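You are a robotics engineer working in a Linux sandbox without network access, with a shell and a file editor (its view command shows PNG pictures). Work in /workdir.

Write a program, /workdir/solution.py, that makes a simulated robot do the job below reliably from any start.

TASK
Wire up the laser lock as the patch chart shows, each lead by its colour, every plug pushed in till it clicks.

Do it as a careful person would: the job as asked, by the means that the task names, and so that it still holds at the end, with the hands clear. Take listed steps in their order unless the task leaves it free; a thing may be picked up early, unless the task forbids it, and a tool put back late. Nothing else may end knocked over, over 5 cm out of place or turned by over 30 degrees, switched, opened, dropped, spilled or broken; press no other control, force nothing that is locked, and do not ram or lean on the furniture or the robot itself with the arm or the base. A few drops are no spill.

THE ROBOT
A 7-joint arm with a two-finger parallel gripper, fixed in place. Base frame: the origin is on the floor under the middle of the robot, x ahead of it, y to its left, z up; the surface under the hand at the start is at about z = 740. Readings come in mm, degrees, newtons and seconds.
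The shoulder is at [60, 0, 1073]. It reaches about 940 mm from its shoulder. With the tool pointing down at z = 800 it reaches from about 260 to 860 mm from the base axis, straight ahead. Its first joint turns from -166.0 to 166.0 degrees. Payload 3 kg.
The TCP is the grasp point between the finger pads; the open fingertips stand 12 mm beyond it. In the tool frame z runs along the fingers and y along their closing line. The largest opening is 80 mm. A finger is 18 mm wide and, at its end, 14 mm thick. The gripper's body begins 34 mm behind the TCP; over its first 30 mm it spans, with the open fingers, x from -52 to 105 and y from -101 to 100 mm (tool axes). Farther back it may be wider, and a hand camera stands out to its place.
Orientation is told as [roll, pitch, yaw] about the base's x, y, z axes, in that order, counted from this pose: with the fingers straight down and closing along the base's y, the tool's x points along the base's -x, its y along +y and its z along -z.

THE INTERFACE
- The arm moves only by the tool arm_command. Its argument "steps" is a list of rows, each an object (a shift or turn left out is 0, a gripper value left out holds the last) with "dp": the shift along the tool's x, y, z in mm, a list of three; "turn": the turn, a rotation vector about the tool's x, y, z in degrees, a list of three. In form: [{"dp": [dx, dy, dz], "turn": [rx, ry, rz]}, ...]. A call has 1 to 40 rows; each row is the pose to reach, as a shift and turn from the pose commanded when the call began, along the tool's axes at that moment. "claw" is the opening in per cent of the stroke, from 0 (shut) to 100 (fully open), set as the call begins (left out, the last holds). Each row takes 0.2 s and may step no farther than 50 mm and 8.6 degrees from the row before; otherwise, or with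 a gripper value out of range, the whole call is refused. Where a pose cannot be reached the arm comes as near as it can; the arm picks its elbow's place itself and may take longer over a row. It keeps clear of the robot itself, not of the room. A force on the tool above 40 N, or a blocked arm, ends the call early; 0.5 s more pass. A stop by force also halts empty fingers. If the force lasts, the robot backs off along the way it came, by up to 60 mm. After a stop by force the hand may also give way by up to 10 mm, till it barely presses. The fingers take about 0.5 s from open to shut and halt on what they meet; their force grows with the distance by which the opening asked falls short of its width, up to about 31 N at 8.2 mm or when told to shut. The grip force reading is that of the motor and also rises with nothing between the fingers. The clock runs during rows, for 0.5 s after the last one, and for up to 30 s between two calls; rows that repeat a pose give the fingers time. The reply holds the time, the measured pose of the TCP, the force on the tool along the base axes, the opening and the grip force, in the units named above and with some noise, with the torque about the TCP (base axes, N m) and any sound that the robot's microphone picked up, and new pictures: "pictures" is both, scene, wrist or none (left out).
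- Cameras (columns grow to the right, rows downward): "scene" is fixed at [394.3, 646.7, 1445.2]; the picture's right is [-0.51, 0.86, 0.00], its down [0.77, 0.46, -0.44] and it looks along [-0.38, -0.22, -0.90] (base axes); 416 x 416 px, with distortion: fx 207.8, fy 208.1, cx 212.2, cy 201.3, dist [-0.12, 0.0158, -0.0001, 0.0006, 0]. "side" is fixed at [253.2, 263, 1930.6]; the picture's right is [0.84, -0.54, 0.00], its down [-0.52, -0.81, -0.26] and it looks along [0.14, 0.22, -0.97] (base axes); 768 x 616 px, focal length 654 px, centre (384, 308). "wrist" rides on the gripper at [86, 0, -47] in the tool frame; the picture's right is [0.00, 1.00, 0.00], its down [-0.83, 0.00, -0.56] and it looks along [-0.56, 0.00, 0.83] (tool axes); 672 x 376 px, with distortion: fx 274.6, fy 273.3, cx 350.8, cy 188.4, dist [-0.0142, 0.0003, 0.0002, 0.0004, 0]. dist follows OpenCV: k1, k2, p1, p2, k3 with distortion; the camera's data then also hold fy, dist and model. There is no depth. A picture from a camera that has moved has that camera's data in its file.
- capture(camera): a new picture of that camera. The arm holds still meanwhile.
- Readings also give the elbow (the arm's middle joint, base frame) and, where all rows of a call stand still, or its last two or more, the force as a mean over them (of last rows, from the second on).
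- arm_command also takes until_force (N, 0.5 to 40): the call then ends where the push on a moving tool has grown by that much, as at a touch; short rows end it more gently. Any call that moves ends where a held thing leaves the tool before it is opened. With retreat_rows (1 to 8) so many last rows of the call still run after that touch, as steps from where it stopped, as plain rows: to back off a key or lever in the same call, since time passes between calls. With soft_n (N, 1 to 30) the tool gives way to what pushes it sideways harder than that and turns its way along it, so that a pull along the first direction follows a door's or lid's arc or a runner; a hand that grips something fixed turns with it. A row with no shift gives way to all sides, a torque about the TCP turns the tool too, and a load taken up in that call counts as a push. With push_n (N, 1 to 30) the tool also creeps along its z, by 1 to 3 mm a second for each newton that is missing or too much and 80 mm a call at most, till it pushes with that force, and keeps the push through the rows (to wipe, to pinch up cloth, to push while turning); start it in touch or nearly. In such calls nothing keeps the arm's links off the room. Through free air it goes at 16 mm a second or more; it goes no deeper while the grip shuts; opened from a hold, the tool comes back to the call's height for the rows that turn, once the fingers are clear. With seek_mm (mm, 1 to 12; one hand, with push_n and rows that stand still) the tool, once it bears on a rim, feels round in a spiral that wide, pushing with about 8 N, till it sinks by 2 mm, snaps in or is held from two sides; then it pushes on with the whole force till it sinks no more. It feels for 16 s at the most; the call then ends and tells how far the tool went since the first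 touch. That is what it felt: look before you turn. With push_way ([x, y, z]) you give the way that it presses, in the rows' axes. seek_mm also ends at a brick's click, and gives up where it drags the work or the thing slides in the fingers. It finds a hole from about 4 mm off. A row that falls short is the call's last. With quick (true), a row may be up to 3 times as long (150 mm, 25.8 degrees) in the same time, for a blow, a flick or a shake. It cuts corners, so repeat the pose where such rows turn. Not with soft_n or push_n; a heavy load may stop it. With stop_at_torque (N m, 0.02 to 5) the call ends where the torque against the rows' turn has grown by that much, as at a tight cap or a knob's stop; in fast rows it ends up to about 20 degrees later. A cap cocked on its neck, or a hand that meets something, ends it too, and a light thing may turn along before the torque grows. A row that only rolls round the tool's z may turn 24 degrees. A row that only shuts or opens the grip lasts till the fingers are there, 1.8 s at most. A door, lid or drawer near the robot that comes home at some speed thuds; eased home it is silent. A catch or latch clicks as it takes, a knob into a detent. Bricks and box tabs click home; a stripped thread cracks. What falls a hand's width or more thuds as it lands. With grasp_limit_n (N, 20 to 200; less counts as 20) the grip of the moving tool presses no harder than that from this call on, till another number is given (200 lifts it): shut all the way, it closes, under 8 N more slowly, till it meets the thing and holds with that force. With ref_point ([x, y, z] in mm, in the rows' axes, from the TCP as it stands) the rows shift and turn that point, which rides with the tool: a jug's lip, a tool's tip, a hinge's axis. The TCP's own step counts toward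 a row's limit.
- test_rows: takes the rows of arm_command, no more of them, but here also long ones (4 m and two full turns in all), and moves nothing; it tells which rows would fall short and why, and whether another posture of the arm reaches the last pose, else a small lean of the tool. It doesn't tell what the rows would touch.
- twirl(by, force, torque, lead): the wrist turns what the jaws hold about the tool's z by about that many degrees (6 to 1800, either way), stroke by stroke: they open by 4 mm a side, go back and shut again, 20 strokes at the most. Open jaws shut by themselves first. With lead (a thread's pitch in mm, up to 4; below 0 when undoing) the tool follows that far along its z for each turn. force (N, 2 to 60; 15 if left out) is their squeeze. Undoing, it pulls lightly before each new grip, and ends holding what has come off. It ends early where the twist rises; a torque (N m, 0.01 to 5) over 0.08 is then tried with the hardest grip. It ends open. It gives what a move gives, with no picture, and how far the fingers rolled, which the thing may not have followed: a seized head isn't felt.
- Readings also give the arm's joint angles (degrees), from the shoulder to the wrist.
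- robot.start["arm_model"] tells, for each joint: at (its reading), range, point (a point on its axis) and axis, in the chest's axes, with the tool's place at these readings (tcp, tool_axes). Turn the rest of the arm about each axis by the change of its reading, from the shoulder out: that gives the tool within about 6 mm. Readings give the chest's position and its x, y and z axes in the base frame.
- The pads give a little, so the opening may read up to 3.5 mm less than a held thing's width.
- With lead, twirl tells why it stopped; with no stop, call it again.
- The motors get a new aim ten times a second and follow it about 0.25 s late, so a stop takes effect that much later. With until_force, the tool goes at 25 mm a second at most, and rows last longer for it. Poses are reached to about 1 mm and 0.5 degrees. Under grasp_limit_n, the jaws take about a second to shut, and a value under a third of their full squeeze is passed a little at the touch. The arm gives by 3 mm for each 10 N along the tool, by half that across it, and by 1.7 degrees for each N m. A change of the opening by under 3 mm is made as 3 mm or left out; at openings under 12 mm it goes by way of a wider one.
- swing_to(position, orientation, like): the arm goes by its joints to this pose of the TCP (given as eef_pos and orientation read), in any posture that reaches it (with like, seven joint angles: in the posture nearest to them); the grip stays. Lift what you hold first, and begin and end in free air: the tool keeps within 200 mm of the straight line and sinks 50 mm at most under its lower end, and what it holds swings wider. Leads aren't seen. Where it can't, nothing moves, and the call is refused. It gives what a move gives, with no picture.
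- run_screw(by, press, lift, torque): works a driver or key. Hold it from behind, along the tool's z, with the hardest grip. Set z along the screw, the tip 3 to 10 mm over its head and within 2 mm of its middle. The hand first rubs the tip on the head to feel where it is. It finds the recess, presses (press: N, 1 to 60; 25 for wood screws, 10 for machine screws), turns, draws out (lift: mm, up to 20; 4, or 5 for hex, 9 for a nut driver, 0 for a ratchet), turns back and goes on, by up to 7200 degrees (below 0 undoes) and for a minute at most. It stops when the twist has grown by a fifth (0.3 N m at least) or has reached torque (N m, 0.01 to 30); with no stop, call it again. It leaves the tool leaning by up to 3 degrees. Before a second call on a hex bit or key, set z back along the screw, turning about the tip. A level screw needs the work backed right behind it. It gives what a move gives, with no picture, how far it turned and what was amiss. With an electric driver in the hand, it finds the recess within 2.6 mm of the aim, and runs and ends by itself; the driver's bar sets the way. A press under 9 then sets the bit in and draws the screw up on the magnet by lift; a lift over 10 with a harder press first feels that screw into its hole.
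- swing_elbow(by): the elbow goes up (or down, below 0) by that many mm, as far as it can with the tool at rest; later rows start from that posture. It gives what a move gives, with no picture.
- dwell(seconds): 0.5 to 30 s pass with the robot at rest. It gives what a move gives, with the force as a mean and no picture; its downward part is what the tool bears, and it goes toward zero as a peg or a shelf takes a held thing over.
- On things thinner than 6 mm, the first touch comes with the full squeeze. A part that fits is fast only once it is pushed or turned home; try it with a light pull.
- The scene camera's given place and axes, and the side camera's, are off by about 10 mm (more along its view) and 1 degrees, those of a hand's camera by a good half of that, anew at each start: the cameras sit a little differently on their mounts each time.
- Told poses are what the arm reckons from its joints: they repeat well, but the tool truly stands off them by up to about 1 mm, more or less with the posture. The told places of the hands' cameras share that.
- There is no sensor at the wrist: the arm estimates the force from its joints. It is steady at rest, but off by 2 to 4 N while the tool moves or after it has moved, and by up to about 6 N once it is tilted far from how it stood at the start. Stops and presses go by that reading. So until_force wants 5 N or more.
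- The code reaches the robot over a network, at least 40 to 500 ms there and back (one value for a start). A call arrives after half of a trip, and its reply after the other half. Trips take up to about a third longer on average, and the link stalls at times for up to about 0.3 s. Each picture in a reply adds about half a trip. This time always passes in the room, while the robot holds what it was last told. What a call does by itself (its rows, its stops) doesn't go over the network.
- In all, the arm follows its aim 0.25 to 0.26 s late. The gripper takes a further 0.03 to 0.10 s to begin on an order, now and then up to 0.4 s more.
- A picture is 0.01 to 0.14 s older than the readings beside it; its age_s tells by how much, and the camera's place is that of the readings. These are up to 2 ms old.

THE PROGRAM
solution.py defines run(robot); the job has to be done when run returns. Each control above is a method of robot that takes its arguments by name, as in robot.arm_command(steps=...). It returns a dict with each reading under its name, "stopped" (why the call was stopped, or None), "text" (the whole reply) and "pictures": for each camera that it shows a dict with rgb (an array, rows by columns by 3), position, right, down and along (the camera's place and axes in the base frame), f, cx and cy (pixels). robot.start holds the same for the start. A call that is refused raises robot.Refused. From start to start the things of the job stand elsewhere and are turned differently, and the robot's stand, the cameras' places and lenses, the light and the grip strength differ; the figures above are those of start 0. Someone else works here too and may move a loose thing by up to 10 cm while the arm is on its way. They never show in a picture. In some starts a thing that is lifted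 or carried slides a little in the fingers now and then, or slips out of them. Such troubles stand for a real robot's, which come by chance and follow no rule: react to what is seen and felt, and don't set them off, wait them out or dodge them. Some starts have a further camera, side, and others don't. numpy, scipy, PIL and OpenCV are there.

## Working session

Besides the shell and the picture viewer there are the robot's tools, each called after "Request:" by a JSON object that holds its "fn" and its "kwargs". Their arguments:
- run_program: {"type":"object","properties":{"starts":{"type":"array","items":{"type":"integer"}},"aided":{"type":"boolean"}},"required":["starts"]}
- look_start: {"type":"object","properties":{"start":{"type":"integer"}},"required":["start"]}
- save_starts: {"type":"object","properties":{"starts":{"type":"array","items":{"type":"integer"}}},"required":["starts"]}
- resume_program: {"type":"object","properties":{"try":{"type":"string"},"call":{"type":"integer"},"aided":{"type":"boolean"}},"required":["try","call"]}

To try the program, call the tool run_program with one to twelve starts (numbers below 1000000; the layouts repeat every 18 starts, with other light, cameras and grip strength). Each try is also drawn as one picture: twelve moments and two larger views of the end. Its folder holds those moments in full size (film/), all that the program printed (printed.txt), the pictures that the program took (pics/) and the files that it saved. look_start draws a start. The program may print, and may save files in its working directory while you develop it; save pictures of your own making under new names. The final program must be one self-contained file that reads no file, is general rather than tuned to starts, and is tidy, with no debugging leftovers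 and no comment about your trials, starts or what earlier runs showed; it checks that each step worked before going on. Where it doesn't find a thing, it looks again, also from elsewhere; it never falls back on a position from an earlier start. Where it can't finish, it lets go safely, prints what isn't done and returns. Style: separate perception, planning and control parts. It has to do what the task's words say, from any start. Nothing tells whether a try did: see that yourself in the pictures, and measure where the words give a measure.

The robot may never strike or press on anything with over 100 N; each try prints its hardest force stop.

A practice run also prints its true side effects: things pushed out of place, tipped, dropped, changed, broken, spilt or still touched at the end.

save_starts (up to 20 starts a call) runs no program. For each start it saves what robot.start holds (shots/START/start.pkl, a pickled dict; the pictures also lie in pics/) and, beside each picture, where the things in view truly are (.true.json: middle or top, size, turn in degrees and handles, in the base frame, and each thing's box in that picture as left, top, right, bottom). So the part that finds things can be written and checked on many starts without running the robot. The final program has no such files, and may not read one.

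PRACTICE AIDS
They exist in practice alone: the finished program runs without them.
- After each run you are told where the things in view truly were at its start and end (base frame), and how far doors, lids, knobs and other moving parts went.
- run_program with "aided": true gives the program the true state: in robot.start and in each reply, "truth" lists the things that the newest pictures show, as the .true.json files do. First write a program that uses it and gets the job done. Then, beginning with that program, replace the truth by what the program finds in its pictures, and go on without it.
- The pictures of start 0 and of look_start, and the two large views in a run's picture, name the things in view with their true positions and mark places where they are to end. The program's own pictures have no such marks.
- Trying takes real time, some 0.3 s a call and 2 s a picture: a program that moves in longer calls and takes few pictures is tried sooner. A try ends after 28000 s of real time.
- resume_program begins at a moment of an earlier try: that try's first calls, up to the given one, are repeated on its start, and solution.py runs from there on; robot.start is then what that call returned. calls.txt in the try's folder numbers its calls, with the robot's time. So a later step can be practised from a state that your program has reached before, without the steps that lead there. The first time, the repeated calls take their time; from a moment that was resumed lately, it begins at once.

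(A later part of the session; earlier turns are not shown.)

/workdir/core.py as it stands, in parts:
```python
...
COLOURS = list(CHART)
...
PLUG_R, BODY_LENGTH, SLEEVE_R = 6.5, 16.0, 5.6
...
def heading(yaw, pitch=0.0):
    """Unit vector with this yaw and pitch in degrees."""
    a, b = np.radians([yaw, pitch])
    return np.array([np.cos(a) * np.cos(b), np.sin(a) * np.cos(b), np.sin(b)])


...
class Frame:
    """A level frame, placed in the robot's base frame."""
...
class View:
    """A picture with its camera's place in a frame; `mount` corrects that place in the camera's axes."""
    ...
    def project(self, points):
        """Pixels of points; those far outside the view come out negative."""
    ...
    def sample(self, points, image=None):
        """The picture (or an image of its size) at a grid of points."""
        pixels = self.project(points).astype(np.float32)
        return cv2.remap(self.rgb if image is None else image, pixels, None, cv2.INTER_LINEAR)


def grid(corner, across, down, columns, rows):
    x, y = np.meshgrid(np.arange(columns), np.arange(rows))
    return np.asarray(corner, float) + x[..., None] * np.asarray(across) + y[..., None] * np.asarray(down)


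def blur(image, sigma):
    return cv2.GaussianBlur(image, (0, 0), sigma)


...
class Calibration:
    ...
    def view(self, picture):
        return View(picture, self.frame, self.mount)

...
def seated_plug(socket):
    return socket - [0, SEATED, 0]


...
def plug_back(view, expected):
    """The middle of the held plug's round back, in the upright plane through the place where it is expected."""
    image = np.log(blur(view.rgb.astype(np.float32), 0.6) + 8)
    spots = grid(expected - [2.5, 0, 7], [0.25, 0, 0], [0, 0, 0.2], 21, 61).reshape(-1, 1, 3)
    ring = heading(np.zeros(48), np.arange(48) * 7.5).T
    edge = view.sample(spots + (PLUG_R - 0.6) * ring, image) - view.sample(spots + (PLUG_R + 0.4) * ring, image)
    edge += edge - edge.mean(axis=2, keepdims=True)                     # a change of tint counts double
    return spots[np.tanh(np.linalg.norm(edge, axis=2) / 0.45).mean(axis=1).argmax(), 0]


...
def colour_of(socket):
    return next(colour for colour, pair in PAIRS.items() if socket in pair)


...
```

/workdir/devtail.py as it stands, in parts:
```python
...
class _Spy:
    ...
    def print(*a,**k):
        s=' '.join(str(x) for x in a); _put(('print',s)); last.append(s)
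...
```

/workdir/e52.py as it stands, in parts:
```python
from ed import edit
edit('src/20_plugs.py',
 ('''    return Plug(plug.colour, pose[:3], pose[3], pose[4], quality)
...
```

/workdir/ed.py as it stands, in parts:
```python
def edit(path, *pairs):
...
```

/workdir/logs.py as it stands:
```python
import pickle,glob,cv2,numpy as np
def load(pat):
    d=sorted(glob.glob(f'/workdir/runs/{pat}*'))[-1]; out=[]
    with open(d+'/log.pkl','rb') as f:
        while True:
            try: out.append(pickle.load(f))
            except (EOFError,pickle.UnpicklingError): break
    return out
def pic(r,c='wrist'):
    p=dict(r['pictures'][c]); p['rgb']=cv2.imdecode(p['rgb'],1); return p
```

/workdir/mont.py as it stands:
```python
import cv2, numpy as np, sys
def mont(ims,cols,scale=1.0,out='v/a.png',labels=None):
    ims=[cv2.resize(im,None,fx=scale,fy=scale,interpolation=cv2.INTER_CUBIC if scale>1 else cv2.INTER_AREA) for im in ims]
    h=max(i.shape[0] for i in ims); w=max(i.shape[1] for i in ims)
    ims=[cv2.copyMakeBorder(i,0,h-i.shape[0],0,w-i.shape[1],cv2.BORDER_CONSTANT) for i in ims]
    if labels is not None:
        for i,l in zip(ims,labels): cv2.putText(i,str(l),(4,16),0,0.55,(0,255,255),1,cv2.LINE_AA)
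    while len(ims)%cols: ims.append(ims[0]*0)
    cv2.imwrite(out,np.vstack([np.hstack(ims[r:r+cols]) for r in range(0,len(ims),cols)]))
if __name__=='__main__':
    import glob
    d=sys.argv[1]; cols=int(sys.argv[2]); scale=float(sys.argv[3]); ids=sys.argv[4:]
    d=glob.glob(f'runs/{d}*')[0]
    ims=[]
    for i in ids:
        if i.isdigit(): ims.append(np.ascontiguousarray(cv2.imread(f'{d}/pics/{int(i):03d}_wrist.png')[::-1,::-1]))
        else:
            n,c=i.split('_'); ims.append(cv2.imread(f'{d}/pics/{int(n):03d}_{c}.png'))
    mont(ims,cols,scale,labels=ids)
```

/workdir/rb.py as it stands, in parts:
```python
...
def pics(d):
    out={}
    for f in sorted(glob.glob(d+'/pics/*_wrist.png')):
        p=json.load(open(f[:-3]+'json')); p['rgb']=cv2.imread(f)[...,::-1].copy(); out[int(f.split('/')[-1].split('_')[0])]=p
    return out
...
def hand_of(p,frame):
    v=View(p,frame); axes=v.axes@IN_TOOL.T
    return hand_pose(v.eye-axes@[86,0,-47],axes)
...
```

View /workdir/v/a.png

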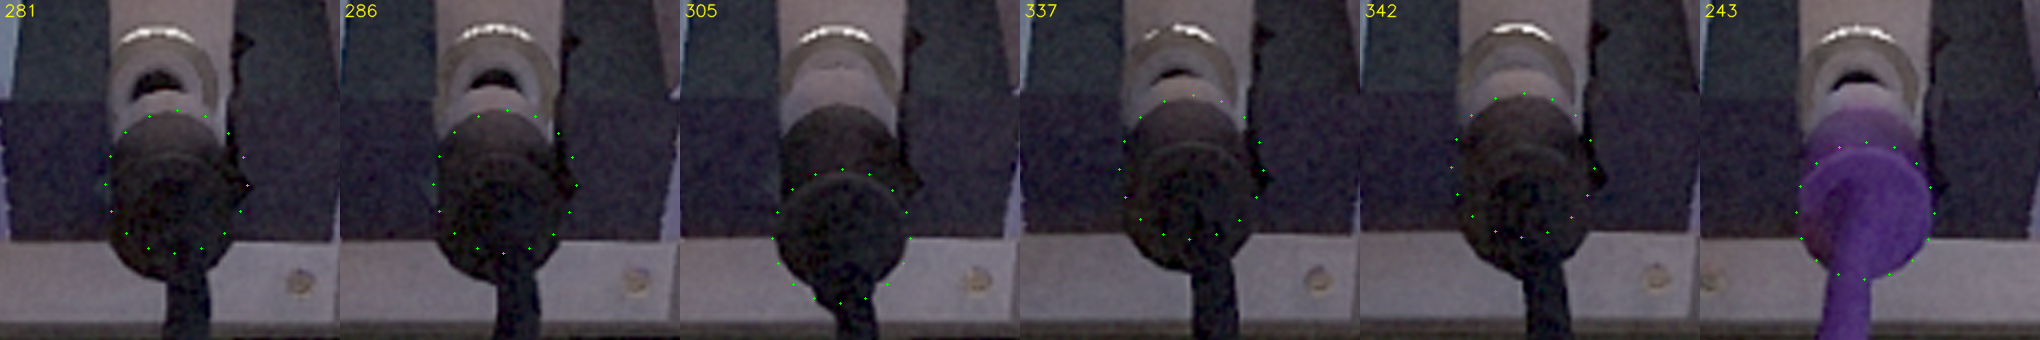

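```bash
cd /workdir && cat > t76.py <<'E'
# collect all centring views
from rb import *
import logs
D=[]
def add(tag,i,v,h,S):
    if abs(h[1]+41)<4 and abs(h[2]-50.5)<4 and abs(h[3]-90)<5 and abs(h[4]-23)<9:
        s=int(np.abs(S[:,0]-h[0]).argmin())
        if abs(S[s,0]-h[0])<4: D.append((tag,i,s,v,seated_plug(S[s])-[0,18+BODY_LENGTH,0]))
for d in sorted(glob.glob('runs/02[45]_*')):
    c=pickle.load(open(f'v/cal{d[-3:]}.pkl','rb'))
    for i,p in pics(d).items(): add(d[5:8]+d[-3:],i,c.view(p),hand_of(p,c.frame),c.sockets)
for d in sorted(glob.glob('runs/023_*')+glob.glob('runs/030_*')):
    L=logs.load(d[5:]); o,y,m,S=[e[2] for e in L if e[0]=='note' and e[1]=='cal'][0]; F=Frame(o,y)
    for e in L:
        if e[0]=='call' and 'wrist' in e[4]['pictures']:
            p=e[4]['pictures']['wrist']; h=hand_of({**p,'rgb':None},F)
            if h[2]<56 and h[1]>-50: add(d[5:8]+d[-3:],e[1],View(logs.pic(e[4]),F,m),h,S)
pickle.dump(D,open('v/backs.pkl','wb')); print(len(D))
E
python3 t76.py; cat > t77.py <<'E'
from rb import *
from mont import mont
np.set_printoptions(suppress=True,precision=1,linewidth=200)
D=pickle.load(open('v/backs.pkl','rb'))
def edges(view,expected):
    image = np.log(blur(view.rgb.astype(np.float32), 0.6) + 8)
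    spots = grid(expected - [2.5, 0, 7], [0.25, 0, 0], [0, 0, 0.2], 21, 61).reshape(-1, 1, 3)
    ring = heading(np.zeros(48), np.arange(48) * 7.5).T
    edge = view.sample(spots + (PLUG_R - 0.6) * ring, image) - view.sample(spots + (PLUG_R + 0.4) * ring, image)
    edge += edge - edge.mean(axis=2, keepdims=True)
    return spots[:,0]-expected,ring,np.tanh(np.linalg.norm(edge, axis=2) / 0.45)
R=[]
for t,i,s,v,e in D:
    sp,ring,E=edges(v,e)
    R.append([sp[(E@w).argmax()] for w in (np.ones(48),1-0.5*ring[:,2],1-0.8*ring[:,2],1-ring[:,2])])
R=np.array(R); pickle.dump(R,open('v/backsR.pkl','wb'))
col=np.array([colour_of(d[2]) for d in D]); plain=np.array([d[0][:3]!='023' for d in D])
for k in COLOURS:
    m=(col==k)&plain; print(k,m.sum(),[np.percentile(R[m,j,2],[0,5,50,95,100]) for j in range(4)])
for j in (1,2,3):
    dz=np.abs(R[:,j,2]-R[:,0,2]); print(j,[(D[n][0],D[n][1],col[n][:3],R[n,0,2].round(1).item(),R[n,j,2].round(1).item()) for n in np.where(dz>1.1)[0]])
E
python3 t77.py
```

```text
925
red 76 [array([-4.4, -1.9,  0.4,  2.2,  3.2]), array([-3. , -1.9,  0.4,  1.8,  3.2]), array([-3. , -1.9,  0.3,  1.8,  3.2]), array([-3.2, -1.9,  0.2,  2. ,  3.2])]
yellow 72 [array([-2.2, -1.6,  0.4,  1.9,  2.6]), array([-2.2, -1.4,  0.6,  1.8,  2.2]), array([-2.2, -1.5,  0.5,  1.8,  2.4]), array([-2.2, -1.5,  0.6,  1.8,  2.4])]
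green 74 [array([-4.4, -2.1,  0.2,  1.7,  4.6]), array([-4.4, -2.1,  0.2,  1.7,  4.6]), array([-4.2, -2.2,  0.2,  1.7,  4.6]), array([-4.2, -2.2,  0.2,  1.7,  4.6])]
white 78 [array([-3. , -1.8, -0.2,  2.4,  5. ]), array([-3. , -1.8, -0.2,  1.6,  5. ]), array([-3. , -1.8, -0.2,  1.6,  5. ]), array([-3. , -1.8, -0.2,  1.7,  5. ])]
blue 77 [array([-3.4, -1.7,  0. ,  1.4,  2.4]), array([-3.4, -1.7,  0. ,  1.4,  2.2]), array([-3.6, -1.7,  0. ,  1.4,  1.8]), array([-3.6, -1.7,  0. ,  1.6,  1.8])]
purple 75 [array([-6.8, -1.7,  0.2,  1.7,  3.2]), array([-7. , -1.9,  0.2,  1.3,  2. ]), array([-7. , -1.9,  0.2,  1.2,  2. ]), array([-7. , -1.9,  0.2,  1.2,  2. ])]
orange 77 [array([-3.8, -2.4,  0.4,  2. ,  2.6]), array([-3.8, -2.2,  0.2,  1.9,  2.4]), array([-3.8, -2.2,  0.4,  1.9,  2.4]), array([-4.2, -2.2,  0.4,  2. ,  2.4])]
black 77 [array([-3.8, -1.5,  0.6,  2.8,  4.6]), array([-3.8, -1.5,  0.4,  2. ,  2.6]), array([-3.8, -1.5,  0.4,  2. ,  2.4]), array([-3.8, -1.6,  0.2,  1.8,  2.6])]
1 [('024200', 372, 'whi', 1.6, -0.6), ('024202', 199, 'pur', 3.2, -7.0), ('024205', 452, 'whi', 1.6, -1.0), ('024205', 457, 'whi', 0.0, 4.6), ('024205', 503, 'whi', 3.2, 0.4), ('024206', 314, 'blu', 0.2, 1.4), ('025216', 290, 'red', -4.4, -3.0), ('025218', 359, 'whi', 2.6, 1.0), ('025220', 281, 'bla', 3.0, 0.6), ('025220', 286, 'bla', 3.0, 0.6), ('025220', 337, 'bla', 4.4, 1.0), ('025220', 342, 'bla', 4.6, 0.4), ('023185', 556, 'gre', -2.2, -1.0), ('023187', 546, 'whi', 2.4, 1.0), ('023188', 349, 'whi', 0.8, -1.0), ('023188', 354, 'whi', 0.0, 2.2), ('023188', 369, 'whi', -0.2, 2.0), ('023188', 520, 'gre', 4.8, -5.6), ('023189', 176, 'yel', -1.8, -0.4), ('023189', 787, 'yel', -6.4, -4.8), ('023189', 877, 'yel', 2.2, 4.2), ('023190', 750, 'whi', 0.0, 3.2), ('023190', 819, 'whi', 0.0, -1.2), ('023190',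 852, 'whi', -2.2, -6.4), ('023193', 532, 'bla', 3.8, -5.2), ('023193', 601, 'bla', 3.4, 1.6), ('023194', 786, 'gre', 1.4, 4.0), ('023196', 526, 'gre', 5.0, -1.4), ('023196', 541, 'gre', 5.0, -1.2), ('023196', 664, 'pur', 3.2, 2.0), ('023196', 684, 'pur', 2.8, -1.2), ('023196', 742, 'bla', 2.0, 0.8), ('030222', 299, 'bla', 1.2, -1.0), ('030231', 160, 'yel', 1.0, 2.2)]
2 [('024197', 251, 'ora', -0.6, 1.4), ('024198', 469, 'yel', 1.8, 0.6), ('024200', 372, 'whi', 1.6, -0.6), ('024202', 199, 'pur', 3.2, -7.0), ('024205', 452, 'whi', 1.6, -1.0), ('024205', 457, 'whi', 0.0, 5.0), ('024205', 503, 'whi', 3.2, 0.4), ('024206', 314, 'blu', 0.2, 1.4), ('025209', 327, 'ora', 1.6, 0.4), ('025216', 290, 'red', -4.4, -3.0), ('025218', 359, 'whi', 2.6, 1.0), ('025220', 281, 'bla', 3.0, 0.6), ('025220', 286, 'bla', 3.0, 0.6), ('025220', 337, 'bla', 4.4, 1.0), ('025220', 342, 'bla', 4.6, 0.8), ('023185', 556, 'gre', -2.2, -0.8), ('023187', 546, 'whi', 2.4, 0.8), ('023188', 349, 'whi', 0.8, -1.0), ('023188', 354, 'whi', 0.0, 2.2), ('023188', 369, 'whi', -0.2, 2.2), ('023188', 520, 'gre', 4.8, -5.6), ('023189', 176, 'yel', -1.8, -0.2), ('023189', 464, 'whi', 1.2, -0.8), ('023189', 787, 'yel', -6.4, -4.8), ('023189', 877, 'yel', 2.2, 4.2), ('023190', 750, 'whi', 0.0, 4.0), ('023190', 819, 'whi', 0.0, -1.4), ('023190', 852, 'whi', -2.2, -6.6), ('023192', 546, 'pur', 2.2, -4.6), ('023193', 532, 'bla', 3.8, -5.2), ('023193', 601, 'bla', 3.4, 1.6), ('023194', 786, 'gre', 1.4, -0.6), ('023196', 526, 'gre', 5.0, -1.4), ('023196', 541, 'gre', 5.0, -1.4), ('023196', 664, 'pur', 3.2, 1.8), ('023196', 684, 'pur', 2.8, -1.2), ('030222', 299, 'bla', 1.2, -1.0)]
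3 [('024197', 251, 'ora', -0.6, 1.4), ('024198', 469, 'yel', 1.8, 0.6), ('024200', 372, 'whi', 1.6, -0.6), ('024202', 199, 'pur', 3.2, -7.0), ('024205', 422, 'yel', 2.0, 0.8), ('024205', 452, 'whi', 1.6, -1.0), ('024205', 457, 'whi', 0.0, 5.0), ('024205', 503, 'whi', 3.2, 0.4), ('024206', 314, 'blu', 0.2, 1.4), ('025209', 327, 'ora', 1.6, 0.4), ('025216', 290, 'red', -4.4, -3.0), ('025218', 359, 'whi', 2.6, 0.8), ('025220', 281, 'bla', 3.0, -0.4), ('025220', 286, 'bla', 3.0, 0.6), ('025220', 337, 'bla', 4.4, 1.0), ('025220', 342, 'bla', 4.6, 0.8), ('023185', 556, 'gre', -2.2, -0.8), ('023186', 429, 'ora', -0.2, 1.0), ('023187', 546, 'whi', 2.4, 0.8), ('023188', 349, 'whi', 0.8, -1.0), ('023188', 354, 'whi', 0.0, 2.2), ('023188', 369, 'whi', -0.2, 2.2), ('023188', 520, 'gre', 4.8, -5.6), ('023189', 176, 'yel', -1.8, -0.2), ('023189', 464, 'whi', 1.2, -1.0), ('023189', 608, 'bla', 1.2, 0.0), ('023189', 787, 'yel', -6.4, -4.8), ('023189', 877, 'yel', 2.2, 5.0), ('023190', 750, 'whi', 0.0, 4.0), ('023190', 819, 'whi', 0.0, 5.0), ('023190', 852, 'whi', -2.2, -6.6), ('023192', 546, 'pur', 2.2, -4.6), ('023193', 532, 'bla', 3.8, -5.2), ('023193', 601, 'bla', 3.4, 0.8), ('023194', 786, 'gre', 1.4, -0.6), ('023196', 526, 'gre', 5.0, -1.4), ('023196', 541, 'gre', 5.0, -1.4), ('023196', 664, 'pur', 3.2, 1.8), ('023196', 684, 'pur', 2.8, -1.2), ('030222', 299, 'bla', 1.2, -1.0)]
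```

```bash
cd /workdir && cat > t78.py <<'E'
from rb import *
from mont import mont
D=pickle.load(open('v/backs.pkl','rb')); R=pickle.load(open('v/backsR.pkl','rb')); ims=[];lab=[]
for n in np.where(np.abs(R[:,1,2]-R[:,0,2])>1.5)[0]:
    t,i,s,v,exp=D[n]
    im=cv2.resize((255*(v.rgb[...,::-1]/255.)**0.6).astype(np.uint8),None,fx=3,fy=3,interpolation=cv2.INTER_CUBIC)
    for j,c in ((0,(0,0,255)),(1,(0,255,0))):
        for q in v.project(exp+R[n,j]+PLUG_R*heading(np.zeros(16),np.arange(16)*22.5).T): cv2.circle(im,tuple(((q+.5)*3).astype(int)),1,c,-1)
    x,y=(v.project(exp)*3).astype(int); ims.append(im[y-130:y+140,x-100:x+100][::-1,::-1].copy()); lab.append(f'{t} {i}')
mont(ims,9,1.0,labels=lab)
E
python3 t78.py
```

```text
(no output)
```

View /workdir/v/a.png

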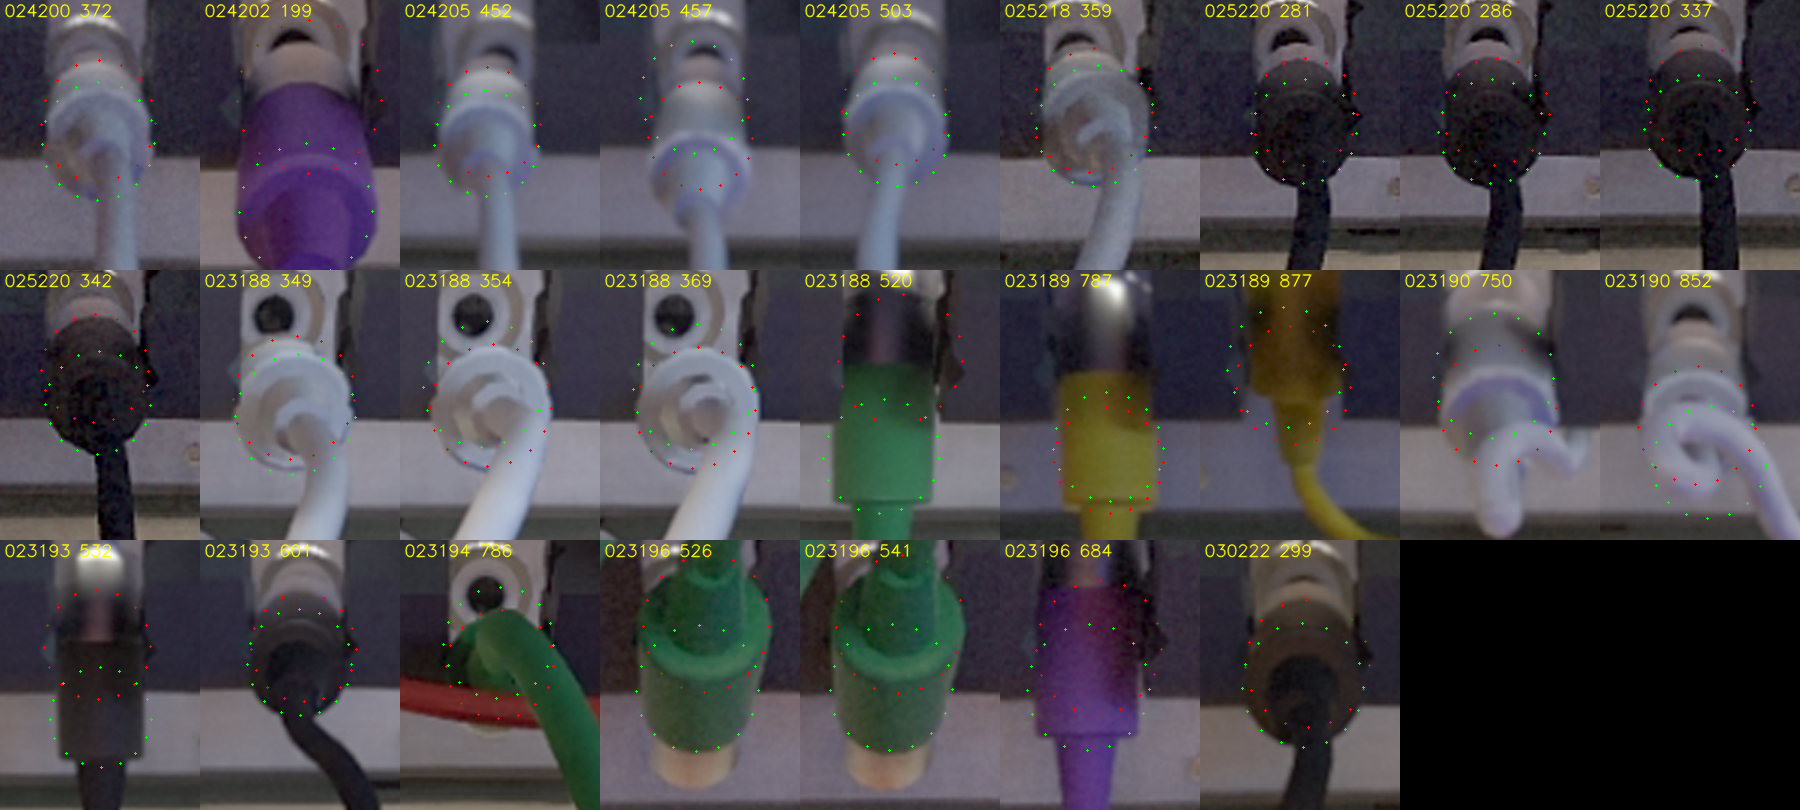

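```bash
cd /workdir && python3 - <<'E'
from ed import edit
edit('src/20_plugs.py',("    return spots[np.tanh(np.linalg.norm(edge, axis=2) / 0.45).mean(axis=1).argmax(), 0]\n",
"    weight = 1 - 0.5 * ring[:, 2]                                       # only the lower rim stands against the panel\n    return spots[(np.tanh(np.linalg.norm(edge, axis=2) / 0.45) @ weight).argmax(), 0]\n"))
E
./build.sh && cp -r src src_031 && python3 - <<'E'
import pickle,numpy as np
from core import *
D=pickle.load(open('v/backs.pkl','rb')); R=pickle.load(open('v/backsR.pkl','rb'))
print(max(np.abs(plug_back(d[3],d[4])-d[4]-r[1]).max() for d,r in list(zip(D,R))[::20]))
E
```

```text
0.0
```

Request:
{"fn": "run_program", "kwargs": {"starts": [232,233,234,235,236,237,238,239,240,241,242,243]}}

```text
start 232: the program ran to its end; ended at 1155 s after 591 calls; force stops 0; side effects: none; picture: runs/031_start232/film.png
truly, at the start (base frame, mm): red coaxial lead middle [502.0, 416.0, 743.0]; red plug middle [325.0, 411.0, 746.0], turned -88.0 degrees; red plug middle [678.0, 419.0, 746.0], turned 90.0 degrees; yellow coaxial lead middle [479.0, 475.0, 743.0]; yellow plug middle [303.0, 466.0, 746.0], turned 93.0 degrees; yellow plug middle [655.0, 486.0, 746.0], turned -86.0 degrees; green coaxial lead middle [-42.0, 588.0, 743.0]; green plug middle [-217.0, 585.0, 746.0], turned -93.0 degrees; green plug middle [132.0, 610.0, 746.0], turned 105.0 degrees; white coaxial lead middle [397.0, 617.0, 743.0]; white plug middle [224.0, 583.0, 746.0], turned -80.0 degrees; white plug middle [570.0, 647.0, 746.0], turned 97.0 degrees; blue coaxial lead middle [-19.0, 415.0, 743.0]; blue plug middle [-195.0, 413.0, 746.0], turned -89.0 degrees; blue plug middle [157.0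, 415.0, 746.0], turned 89.0 degrees; purple coaxial lead middle [529.0, 610.0, 744.0]
truly, at the end (base frame, mm): red coaxial lead middle [-2.0, 561.0, 758.0]; red plug middle [-98.0, 641.0, 780.0], turned -180.0 degrees; red plug middle [88.0, 641.0, 780.0], turned 179.0 degrees; yellow coaxial lead middle [-29.0, 549.0, 759.0]; yellow plug middle [-58.0, 641.0, 780.0], turned 178.0 degrees; yellow plug middle [-5.0, 641.0, 780.0], turned -2.0 degrees; green coaxial lead middle [72.0, 552.0, 759.0]; green plug middle [35.0, 641.0, 780.0], turned 172.0 degrees; green plug middle [128.0, 641.0, 780.0], turned -178.0 degrees; white coaxial lead middle [219.0, 553.0, 758.0]; white plug middle [168.0, 641.0, 780.0], turned -15.0 degrees; white plug middle [292.0, 641.0, 780.0], turned -179.0 degrees; blue coaxial lead middle [299.0, 559.0, 757.0]; blue plug middle [208.0, 641.0, 780.0], turned -180.0 degrees; blue plug middle [385.0, 641.0, 780.0], turned 180.0 degrees; purple coaxial lead middle [420.0, 560.0, 762.0]
all eight leads are in, and every plug has clicked
wall 1386 cpu 55

start 233: the program ran to its end; ended at 1222 s after 489 calls; force stops 0; side effects: none; picture: runs/031_start233/film.png
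truly, at the start (base frame, mm): red coaxial lead middle [448.0, 169.0, 743.0]; red plug middle [323.0, 293.0, 746.0], turned -134.0 degrees; red plug middle [572.0, 44.0, 746.0], turned 44.0 degrees; yellow coaxial lead middle [576.0, 293.0, 743.0]; yellow plug middle [452.0, 418.0, 746.0], turned 45.0 degrees; yellow plug middle [701.0, 169.0, 746.0], turned -134.0 degrees; green coaxial lead middle [279.0, 645.0, 743.0]; green plug middle [166.0, 780.0, 747.0], turned 28.0 degrees; green plug middle [394.0, 511.0, 746.0], turned -140.0 degrees; white coaxial lead middle [592.0, 192.0, 743.0]; white plug middle [462.0, 311.0, 746.0], turned -133.0 degrees; white plug middle [721.0, 71.0, 746.0], turned 46.0 degrees; blue coaxial lead middle [88.0, 518.0, 743.0]; blue plug middle [-34.0, 645.0, 746.0], turned -136.0 degrees; blue plug middle [209.0, 389.0, 746.0], turned 43.0 degrees; purple coaxial lead middle [500.0, 212.0, 743.0]
truly, at the end (base frame, mm): red coaxial lead middle [219.0, 574.0, 759.0]; red plug middle [207.0, 700.0, 780.0], turned 134.0 degrees; red plug middle [338.0, 568.0, 780.0], turned 136.0 degrees; yellow coaxial lead middle [196.0, 582.0, 759.0]; yellow plug middle [235.0, 672.0, 780.0], turned 135.0 degrees; yellow plug middle [272.0, 634.0, 780.0], turned -54.0 degrees; green coaxial lead middle [276.0, 504.0, 759.0]; green plug middle [367.0, 540.0, 780.0], turned 136.0 degrees; green plug middle [301.0, 606.0, 780.0], turned 135.0 degrees; white coaxial lead middle [374.0, 408.0, 758.0]; white plug middle [395.0, 512.0, 780.0], turned 133.0 degrees; white plug middle [483.0, 424.0, 780.0], turned 179.0 degrees; blue coaxial lead middle [433.0, 360.0, 756.0]; blue plug middle [423.0, 483.0, 780.0], turned 133.0 degrees; blue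 plug middle [549.0, 358.0, 780.0], turned 134.0 degrees; purple coaxial lead middle [525.0, 269.0, 760.0]
all eight leads are in, and every plug has clicked
wall 1348 cpu 55

start 234: the program ran to its end; ended at 1535 s after 621 calls; force stops 0; side effects: none; picture: runs/031_start234/film.png
truly, at the start (base frame, mm): red coaxial lead middle [522.0, 391.0, 743.0]; red plug middle [346.0, 382.0, 746.0], turned -86.0 degrees; red plug middle [698.0, 399.0, 746.0], turned 92.0 degrees; yellow coaxial lead middle [520.0, 430.0, 743.0]; yellow plug middle [344.0, 431.0, 746.0], turned 90.0 degrees; yellow plug middle [696.0, 431.0, 746.0], turned -89.0 degrees; green coaxial lead middle [-16.0, 516.0, 744.0]; green plug middle [-188.0, 478.0, 746.0], turned -78.0 degrees; green plug middle [157.0, 551.0, 746.0], turned 103.0 degrees; white coaxial lead middle [561.0, 473.0, 743.0]; white plug middle [385.0, 470.0, 746.0], turned -89.0 degrees; white plug middle [737.0, 475.0, 746.0], turned 90.0 degrees; blue coaxial lead middle [81.0, 381.0, 743.0]; blue plug middle [-95.0, 392.0, 746.0], turned -93.0 degrees; blue plug middle [257.0, 368.0, 746.0], turned 85.0 degrees; purple coaxial lead middle [518.0, 558.0, 743.0]
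truly, at the end (base frame, mm): red coaxial lead middle [42.0, 513.0, 759.0]; red plug middle [138.0, 591.0, 780.0], turned 177.0 degrees; red plug middle [-48.0, 591.0, 780.0], turned -178.0 degrees; yellow coaxial lead middle [0.0, 505.0, 759.0]; yellow plug middle [-8.0, 591.0, 781.0], turned 4.0 degrees; yellow plug middle [45.0, 591.0, 780.0], turned -141.0 degrees; green coaxial lead middle [110.0, 507.0, 764.0]; green plug middle [178.0, 591.0, 780.0], turned 177.0 degrees; green plug middle [85.0, 591.0, 780.0], turned -179.0 degrees; white coaxial lead middle [266.0, 505.0, 758.0]; white plug middle [342.0, 591.0, 780.0], turned 0.0 degrees; white plug middle [218.0, 591.0, 780.0], turned 180.0 degrees; blue coaxial lead middle [346.0, 520.0, 756.0]; blue plug middle [258.0, 591.0, 780.0], turned -179.0 degrees; blue plug middle [435.0, 591.0, 781.0], turned -6.0 degrees; purple coaxial lead middle [478.0, 512.0, 757.0]
all eight leads are in, and every plug has clicked
wall 1698 cpu 65

start 235: the program ran to its end; ended at 1358 s after 688 calls; force stops 0; side effects: none; picture: runs/031_start235/film.png
truly, at the start (base frame, mm): red coaxial lead middle [456.0, 376.0, 743.0]; red plug middle [280.0, 388.0, 746.0], turned -93.0 degrees; red plug middle [632.0, 362.0, 746.0], turned 85.0 degrees; yellow coaxial lead middle [475.0, 425.0, 743.0]; yellow plug middle [299.0, 439.0, 746.0], turned 86.0 degrees; yellow plug middle [651.0, 413.0, 746.0], turned -93.0 degrees; green coaxial lead middle [-78.0, 598.0, 743.0]; green plug middle [-249.0, 639.0, 746.0], turned -104.0 degrees; green plug middle [94.0, 557.0, 746.0], turned 79.0 degrees; white coaxial lead middle [346.0, 517.0, 743.0]; white plug middle [176.0, 562.0, 746.0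], turned 76.0 degrees; white plug middle [517.0, 474.0, 746.0], turned -104.0 degrees; blue coaxial lead middle [-4.0, 379.0, 743.0]; blue plug middle [-180.0, 381.0, 746.0], turned -90.0 degrees; blue plug middle [173.0, 375.0, 746.0], turned 88.0 degrees; purple coaxial lead middle [436.0, 558.0, 743.0]
truly, at the end (base frame, mm): red coaxial lead middle [-3.0, 511.0, 757.0]; red plug middle [-98.0, 591.0, 780.0], turned 179.0 degrees; red plug middle [88.0, 591.0, 780.0], turned -167.0 degrees; yellow coaxial lead middle [-50.0, 504.0, 760.0]; yellow plug middle [-58.0, 591.0, 780.0], turned 1.0 degrees; yellow plug middle [-5.0, 591.0, 780.0], turned 2.0 degrees; green coaxial lead middle [72.0, 502.0, 758.0]; green plug middle [35.0, 591.0, 780.0], turned 1.0 degrees; green plug middle [128.0, 591.0, 780.0], turned -87.0 degrees; white coaxial lead middle [199.0, 549.0, 765.0]; white plug middle [168.0, 591.0, 781.0], turned -2.0 degrees; white plug middle [292.0, 591.0, 780.0], turned 2.0 degrees; blue coaxial lead middle [305.0, 510.0, 757.0]; blue plug middle [385.0, 591.0, 780.0], turned -179.0 degrees; blue plug middle [208.0, 591.0, 780.0], turned 0.0 degrees; purple coaxial lead middle [431.0, 510.0, 762.0]
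all eight leads are in, and every plug has clicked
wall 1643 cpu 64

start 236: the program ran to its end; ended at 1130 s after 488 calls; force stops 0; side effects: none; picture: runs/031_start236/film.png
truly, at the start (base frame, mm): red coaxial lead middle [514.0, 372.0, 743.0]; red plug middle [339.0, 382.0, 746.0], turned -93.0 degrees; red plug middle [690.0, 360.0, 746.0], turned 86.0 degrees; yellow coaxial lead middle [539.0, 428.0, 743.0]; yellow plug middle [363.0, 442.0, 746.0], turned 86.0 degrees; yellow plug middle [715.0, 416.0, 746.0], turned -93.0 degrees; green coaxial lead middle [-2.0, 542.0, 743.0]; green plug middle [-175.0, 506.0, 746.0], turned -78.0 degrees; green plug middle [171.0, 576.0, 746.0], turned 101.0 degrees; white coaxial lead middle [562.0, 468.0, 743.0]; white plug middle [387.0, 483.0, 746.0], turned -95.0 degrees; white plug middle [738.0, 452.0, 746.0], turned 84.0 degrees; blue coaxial lead middle [-18.0, 397.0, 743.0]; blue plug middle [-192.0, 421.0, 746.0], turned -97.0 degrees; blue plug middle [157.0, 372.0, 746.0], turned 81.0 degrees; purple coaxial lead middle [481.0, 567.0, 743.0]
truly, at the end (base frame, mm): red coaxial lead middle [44.0, 513.0, 757.0]; red plug middle [-49.0, 591.0, 780.0], turned 2.0 degrees; red plug middle [137.0, 591.0, 780.0], turned 179.0 degrees; yellow coaxial lead middle [24.0, 499.0, 758.0]; yellow plug middle [44.0, 591.0, 780.0], turned 1.0 degrees; yellow plug middle [-9.0, 591.0, 780.0], turned 6.0 degrees; green coaxial lead middle [124.0, 501.0, 759.0]; green plug middle [85.0, 591.0, 780.0], turned -179.0 degrees; green plug middle [177.0, 591.0, 780.0], turned -179.0 degrees; white coaxial lead middle [269.0, 504.0, 758.0]; white plug middle [218.0, 591.0, 780.0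], turned 32.0 degrees; white plug middle [342.0, 591.0, 780.0], turned 180.0 degrees; blue coaxial lead middle [350.0, 510.0, 756.0]; blue plug middle [258.0, 591.0, 780.0], turned -180.0 degrees; blue plug middle [434.0, 591.0, 780.0], turned 178.0 degrees; purple coaxial lead middle [479.0, 510.0, 761.0]
all eight leads are in, and every plug has clicked
wall 1245 cpu 52

start 237: the program ran to its end; ended at 1352 s after 598 calls; force stops 0; side effects: none; picture: runs/031_start237/film.png
truly, at the start (base frame, mm): red coaxial lead middle [622.0, 375.0, 743.0]; red plug middle [446.0, 372.0, 746.0], turned -88.0 degrees; red plug middle [799.0, 376.0, 746.0], turned 90.0 degrees; yellow coaxial lead middle [555.0, 424.0, 743.0]; yellow plug middle [379.0, 427.0, 746.0], turned 89.0 degrees; yellow plug middle [731.0, 424.0, 746.0], turned -89.0 degrees; green coaxial lead middle [7.0, 572.0, 743.0]; green plug middle [-160.0, 627.0, 746.0], turned -108.0 degrees; green plug middle [174.0, 516.0, 746.0], turned 71.0 degrees; white coaxial lead middle [471.0, 544.0, 743.0]; white plug middle [295.0, 533.0, 746.0], turned -87.0 degrees; white plug middle [647.0, 552.0, 746.0], turned 92.0 degrees; blue coaxial lead middle [143.0, 380.0, 743.0]; blue plug middle [-33.0, 366.0, 746.0], turned -85.0 degrees; blue plug middle [319.0, 392.0, 746.0], turned 93.0 degrees; purple coaxial lead middle [556.0, 504.0, 743.0]
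truly, at the end (base frame, mm): red coaxial lead middle [99.0, 510.0, 760.0]; red plug middle [188.0, 591.0, 780.0], turned 2.0 degrees; red plug middle [2.0, 591.0, 780.0], turned -180.0 degrees; yellow coaxial lead middle [77.0, 502.0, 757.0]; yellow plug middle [42.0, 591.0, 780.0], turned 178.0 degrees; yellow plug middle [95.0, 591.0, 780.0], turned -4.0 degrees; green coaxial lead middle [174.0, 501.0, 759.0]; green plug middle [135.0, 591.0, 780.0], turned 153.0 degrees; green plug middle [228.0, 591.0, 780.0], turned -178.0 degrees; white coaxial lead middle [321.0, 503.0, 758.0]; white plug middle [392.0, 591.0, 780.0], turned 0.0 degrees; white plug middle [268.0, 591.0, 781.0], turned -175.0 degrees; blue coaxial lead middle [400.0, 511.0, 755.0]; blue plug middle [308.0, 591.0, 780.0], turned 178.0 degrees; blue plug middle [484.0, 591.0, 779.0], turned 172.0 degrees; purple coaxial lead middle [529.0, 511.0, 758.0]
all eight leads are in, and every plug has clicked
wall 1541 cpu 62

start 238: the program ran to its end; ended at 1271 s after 603 calls; force stops 0; side effects: none; picture: runs/031_start238/film.png
truly, at the start (base frame, mm): red coaxial lead middle [380.0, -492.0, 743.0]; red plug middle [363.0, -317.0, 746.0], turned -174.0 degrees; red plug middle [396.0, -668.0, 746.0], turned 4.0 degrees; yellow coaxial lead middle [545.0, -551.0, 743.0]; yellow plug middle [531.0, -383.0, 747.0], turned 28.0 degrees; yellow plug middle [533.0, -724.0, 746.0], turned -178.0 degrees; green coaxial lead middle [565.0, -16.0, 744.0]; green plug middle [605.0, 155.0, 746.0], turned -13.0 degrees; green plug middle [531.0, -188.0, 746.0], turned 168.0 degrees; white coaxial lead middle [529.0, -482.0, 744.0]; white plug middle [465.0, -319.0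, 746.0], turned -162.0 degrees; white plug middle [574.0, -648.0, 746.0], turned 3.0 degrees; blue coaxial lead middle [377.0, 95.0, 743.0]; blue plug middle [379.0, 271.0, 746.0], turned 180.0 degrees; blue plug middle [372.0, -81.0, 746.0], turned -2.0 degrees; purple coaxial lead middle [543.0, -390.0, 744.0]
truly, at the end (base frame, mm): red coaxial lead middle [510.0, 1.0, 759.0]; red plug middle [591.0, 99.0, 780.0], turned 90.0 degrees; red plug middle [591.0, -87.0, 780.0], turned 90.0 degrees; yellow coaxial lead middle [499.0, 26.0, 759.0]; yellow plug middle [591.0, 6.0, 780.0], turned -91.0 degrees; yellow plug middle [591.0, 59.0, 780.0], turned -91.0 degrees; green coaxial lead middle [501.0, -78.0, 758.0]; green plug middle [591.0, -34.0, 780.0], turned 89.0 degrees; green plug middle [591.0, -127.0, 780.0], turned 179.0 degrees; white coaxial lead middle [508.0, -245.0, 758.0]; white plug middle [591.0, -291.0, 780.0], turned -90.0 degrees; white plug middle [591.0, -167.0, 780.0], turned -90.0 degrees; blue coaxial lead middle [508.0, -304.0, 761.0]; blue plug middle [591.0, -208.0, 780.0], turned 83.0 degrees; blue plug middle [590.0, -384.0, 781.0], turned 94.0 degrees; purple coaxial lead middle [509.0, -426.0, 762.0]
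all eight leads are in, and every plug has clicked
wall 1585 cpu 64

start 239: the program ran to its end; ended at 1068 s after 476 calls; force stops 0; side effects: none; picture: runs/031_start239/film.png
truly, at the start (base frame, mm): red coaxial lead middle [642.0, -168.0, 743.0]; red plug middle [519.0, -42.0, 746.0], turned -135.0 degrees; red plug middle [764.0, -295.0, 746.0], turned 43.0 degrees; yellow coaxial lead middle [692.0, -135.0, 743.0]; yellow plug middle [548.0, -35.0, 746.0], turned 61.0 degrees; yellow plug middle [824.0, -252.0, 746.0], turned -132.0 degrees; green coaxial lead middle [377.0, 359.0, 743.0]; green plug middle [270.0, 499.0, 746.0], turned 42.0 degrees; green plug middle [481.0, 216.0, 746.0], turned -140.0 degrees; white coaxial lead middle [643.0, -61.0, 743.0]; white plug middle [521.0, 66.0, 746.0], turned 43.0 degrees; white plug middle [766.0, -187.0, 746.0], turned -133.0 degrees; blue coaxial lead middle [264.0, 192.0, 743.0]; blue plug middle [141.0, 318.0, 746.0], turned -135.0 degrees; blue plug middle [386.0, 65.0, 746.0], turned 43.0 degrees; purple coaxial lead middle [741.0, -16.0, 743.0]
truly, at the end (base frame, mm): red coaxial lead middle [362.0, 291.0, 764.0]; red plug middle [480.0, 286.0, 780.0], turned -46.0 degrees; red plug middle [348.0, 417.0, 780.0], turned 139.0 degrees; yellow coaxial lead middle [331.0, 304.0, 758.0]; yellow plug middle [414.0, 351.0, 780.0], turned -43.0 degrees; yellow plug middle [377.0, 389.0, 780.0], turned -47.0 degrees; green coaxial lead middle [416.0, 222.0, 761.0]; green plug middle [508.0, 257.0, 780.0], turned 135.0 degrees; green plug middle [442.0, 323.0, 780.0], turned 135.0 degrees; white coaxial lead middle [524.0, 117.0, 760.0]; white plug middle [624.0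, 141.0, 780.0], turned -47.0 degrees; white plug middle [536.0, 229.0, 780.0], turned 131.0 degrees; blue coaxial lead middle [572.0, 78.0, 757.0]; blue plug middle [565.0, 201.0, 780.0], turned 126.0 degrees; blue plug middle [690.0, 76.0, 780.0], turned 135.0 degrees; purple coaxial lead middle [664.0, -13.0, 759.0]
all eight leads are in, and every plug has clicked
wall 1262 cpu 57

start 240: the program ran to its end; ended at 1158 s after 538 calls; force stops 0; side effects: none; picture: runs/031_start240/film.png
truly, at the start (base frame, mm): red coaxial lead middle [466.0, 364.0, 743.0]; red plug middle [290.0, 366.0, 746.0], turned -90.0 degrees; red plug middle [642.0, 360.0, 746.0], turned 88.0 degrees; yellow coaxial lead middle [494.0, 480.0, 743.0]; yellow plug middle [327.0, 522.0, 746.0], turned -119.0 degrees; yellow plug middle [667.0, 494.0, 746.0], turned 99.0 degrees; green coaxial lead middle [-129.0, 582.0, 743.0]; green plug middle [-304.0, 602.0, 746.0], turned -97.0 degrees; green plug middle [46.0, 560.0, 746.0], turned 82.0 degrees; white coaxial lead middle [353.0, 543.0, 743.0]; white plug middle [177.0, 524.0, 746.0], turned -84.0 degrees; white plug middle [528.0, 560.0, 746.0], turned 95.0 degrees; blue coaxial lead middle [-91.0, 397.0, 743.0]; blue plug middle [-267.0, 389.0, 746.0], turned -87.0 degrees; blue plug middle [85.0, 403.0, 746.0], turned 91.0 degrees; purple coaxial lead middle [334.0, 439.0, 744.0]
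truly, at the end (base frame, mm): red coaxial lead middle [-57.0, 513.0, 758.0]; red plug middle [37.0, 591.0, 780.0], turned 175.0 degrees; red plug middle [-149.0, 591.0, 780.0], turned -180.0 degrees; yellow coaxial lead middle [-97.0, 504.0, 758.0]; yellow plug middle [-108.0, 591.0, 780.0], turned 1.0 degrees; yellow plug middle [-56.0, 591.0, 780.0], turned 91.0 degrees; green coaxial lead middle [29.0, 501.0, 758.0]; green plug middle [78.0, 591.0, 780.0], turned -180.0 degrees; green plug middle [-15.0, 591.0, 780.0], turned -4.0 degrees; white coaxial lead middle [171.0, 504.0, 758.0]; white plug middle [118.0, 591.0, 780.0], turned 179.0 degrees; white plug middle [242.0, 591.0, 780.0], turned 180.0 degrees; blue coaxial lead middle [250.0, 510.0, 757.0]; blue plug middle [158.0, 591.0, 780.0], turned 179.0 degrees; blue plug middle [335.0, 591.0, 780.0], turned -177.0 degrees; purple coaxial lead middle [381.0, 511.0, 759.0]
all eight leads are in, and every plug has clicked
wall 1297 cpu 65

start 241: the program ran to its end; ended at 1474 s after 714 calls; force stops 0; side effects: none; picture: runs/031_start241/film.png
truly, at the start (base frame, mm): red coaxial lead middle [455.0, 361.0, 743.0]; red plug middle [279.0, 354.0, 746.0], turned -87.0 degrees; red plug middle [631.0, 367.0, 746.0], turned 91.0 degrees; yellow coaxial lead middle [397.0, 416.0, 743.0]; yellow plug middle [221.0, 405.0, 746.0], turned 94.0 degrees; yellow plug middle [572.0, 429.0, 746.0], turned -85.0 degrees; green coaxial lead middle [44.0, 569.0, 743.0]; green plug middle [-130.0, 543.0, 746.0], turned -82.0 degrees; green plug middle [218.0, 594.0, 746.0], turned 97.0 degrees; white coaxial lead middle [311.0, 549.0, 743.0]; white plug middle [135.0, 537.0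, 746.0], turned -86.0 degrees; white plug middle [487.0, 559.0, 746.0], turned 93.0 degrees; blue coaxial lead middle [-154.0, 429.0, 743.0]; blue plug middle [-326.0, 468.0, 746.0], turned -102.0 degrees; blue plug middle [18.0, 389.0, 746.0], turned 76.0 degrees; purple coaxial lead middle [481.0, 585.0, 743.0]
truly, at the end (base frame, mm): red coaxial lead middle [-81.0, 555.0, 766.0]; red plug middle [-148.0, 591.0, 780.0], turned 3.0 degrees; red plug middle [38.0, 591.0, 780.0], turned 179.0 degrees; yellow coaxial lead middle [-76.0, 501.0, 762.0]; yellow plug middle [-55.0, 591.0, 780.0], turned 180.0 degrees; yellow plug middle [-108.0, 591.0, 779.0], turned 174.0 degrees; green coaxial lead middle [41.0, 502.0, 761.0]; green plug middle [78.0, 591.0, 780.0], turned -177.0 degrees; green plug middle [-15.0, 591.0, 780.0], turned 179.0 degrees; white coaxial lead middle [188.0, 504.0, 757.0]; white plug middle [118.0, 591.0, 780.0], turned 180.0 degrees; white plug middle [242.0, 591.0, 779.0], turned 180.0 degrees; blue coaxial lead middle [254.0, 510.0, 757.0]; blue plug middle [335.0, 591.0, 780.0], turned 171.0 degrees; blue plug middle [158.0, 591.0, 780.0], turned 0.0 degrees; purple coaxial lead middle [377.0, 510.0, 760.0]
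all eight leads are in, and every plug has clicked
wall 1792 cpu 59

start 242: the program ran to its end; ended at 927 s after 444 calls; force stops 0; side effects: none; picture: runs/031_start242/film.png
truly, at the start (base frame, mm): red coaxial lead middle [451.0, 134.0, 743.0]; red plug middle [326.0, 258.0, 746.0], turned -134.0 degrees; red plug middle [576.0, 10.0, 746.0], turned 44.0 degrees; yellow coaxial lead middle [629.0, 207.0, 743.0]; yellow plug middle [475.0, 292.0, 746.0], turned 62.0 degrees; yellow plug middle [784.0, 123.0, 746.0], turned -118.0 degrees; green coaxial lead middle [327.0, 523.0, 743.0]; green plug middle [180.0, 621.0, 746.0], turned -124.0 degrees; green plug middle [473.0, 425.0, 746.0], turned 56.0 degrees; white coaxial lead middle [452.0, 335.0, 743.0]; white plug middle [320.0, 449.0, 746.0], turned 60.0 degrees; white plug middle [555.0, 193.0, 746.0], turned -149.0 degrees; blue coaxial lead middle [126.0, 544.0, 743.0]; blue plug middle [12.0, 674.0, 746.0], turned -131.0 degrees; blue plug middle [239.0, 413.0, 746.0], turned 49.0 degrees; purple coaxial lead middle [407.0, 208.0, 743.0]
truly, at the end (base frame, mm): red coaxial lead middle [220.0, 573.0, 759.0]; red plug middle [207.0, 700.0, 780.0], turned 135.0 degrees; red plug middle [339.0, 568.0, 780.0], turned 135.0 degrees; yellow coaxial lead middle [197.0, 581.0, 759.0]; yellow plug middle [273.0, 634.0, 780.0], turned -40.0 degrees; yellow plug middle [235.0, 672.0, 780.0], turned -44.0 degrees; green coaxial lead middle [267.0, 511.0, 758.0]; green plug middle [367.0, 540.0, 780.0], turned -45.0 degrees; green plug middle [301.0, 606.0, 780.0], turned -47.0 degrees; white coaxial lead middle [374.0, 407.0, 758.0]; white plug middle [483.0, 424.0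, 780.0], turned -17.0 degrees; white plug middle [395.0, 512.0, 780.0], turned -45.0 degrees; blue coaxial lead middle [432.0, 361.0, 757.0]; blue plug middle [423.0, 483.0, 780.0], turned 11.0 degrees; blue plug middle [548.0, 358.0, 780.0], turned 137.0 degrees; purple coaxial lead middle [521.0, 272.0, 757.0]
all eight leads are in, and every plug has clicked
wall 1228 cpu 44

start 243: the program ran to its end; ended at 959 s after 433 calls; force stops 0; side effects: none; picture: runs/031_start243/film.png
truly, at the start (base frame, mm): red coaxial lead middle [500.0, 413.0, 743.0]; red plug middle [324.0, 404.0, 746.0], turned -87.0 degrees; red plug middle [676.0, 420.0, 746.0], turned 92.0 degrees; yellow coaxial lead middle [464.0, 479.0, 743.0]; yellow plug middle [288.0, 488.0, 746.0], turned 87.0 degrees; yellow plug middle [640.0, 473.0, 746.0], turned -92.0 degrees; green coaxial lead middle [-45.0, 601.0, 743.0]; green plug middle [-220.0, 613.0, 746.0], turned -94.0 degrees; green plug middle [128.0, 573.0, 746.0], turned 77.0 degrees; white coaxial lead middle [516.0, 528.0, 743.0]; white plug middle [339.0, 525.0, 746.0], turned -89.0 degrees; white plug middle [692.0, 529.0, 746.0], turned 90.0 degrees; blue coaxial lead middle [-29.0, 430.0, 743.0]; blue plug middle [-205.0, 437.0, 746.0], turned -92.0 degrees; blue plug middle [147.0, 421.0, 746.0], turned 87.0 degrees; purple coaxial lead middle [460.0, 593.0, 743.0]
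truly, at the end (base frame, mm): red coaxial lead middle [3.0, 561.0, 761.0]; red plug middle [-99.0, 641.0, 780.0], turned 179.0 degrees; red plug middle [87.0, 641.0, 780.0], turned 180.0 degrees; yellow coaxial lead middle [-29.0, 549.0, 758.0]; yellow plug middle [-5.0, 641.0, 780.0], turned -3.0 degrees; yellow plug middle [-59.0, 641.0, 780.0], turned 0.0 degrees; green coaxial lead middle [79.0, 551.0, 758.0]; green plug middle [35.0, 641.0, 780.0], turned 173.0 degrees; green plug middle [127.0, 641.0, 780.0], turned 0.0 degrees; white coaxial lead middle [219.0, 554.0, 759.0]; white plug middle [291.0, 641.0, 780.0], turned 1.0 degrees; white plug middle [168.0, 641.0, 781.0], turned -69.0 degrees; blue coaxial lead middle [305.0, 561.0, 758.0]; blue plug middle [385.0, 641.0, 780.0], turned 177.0 degrees; blue plug middle [208.0, 641.0, 780.0], turned -3.0 degrees; purple coaxial lead middle [427.0, 560.0, 760.0]
all eight leads are in, and every plug has clicked
wall 1116 cpu 39
```

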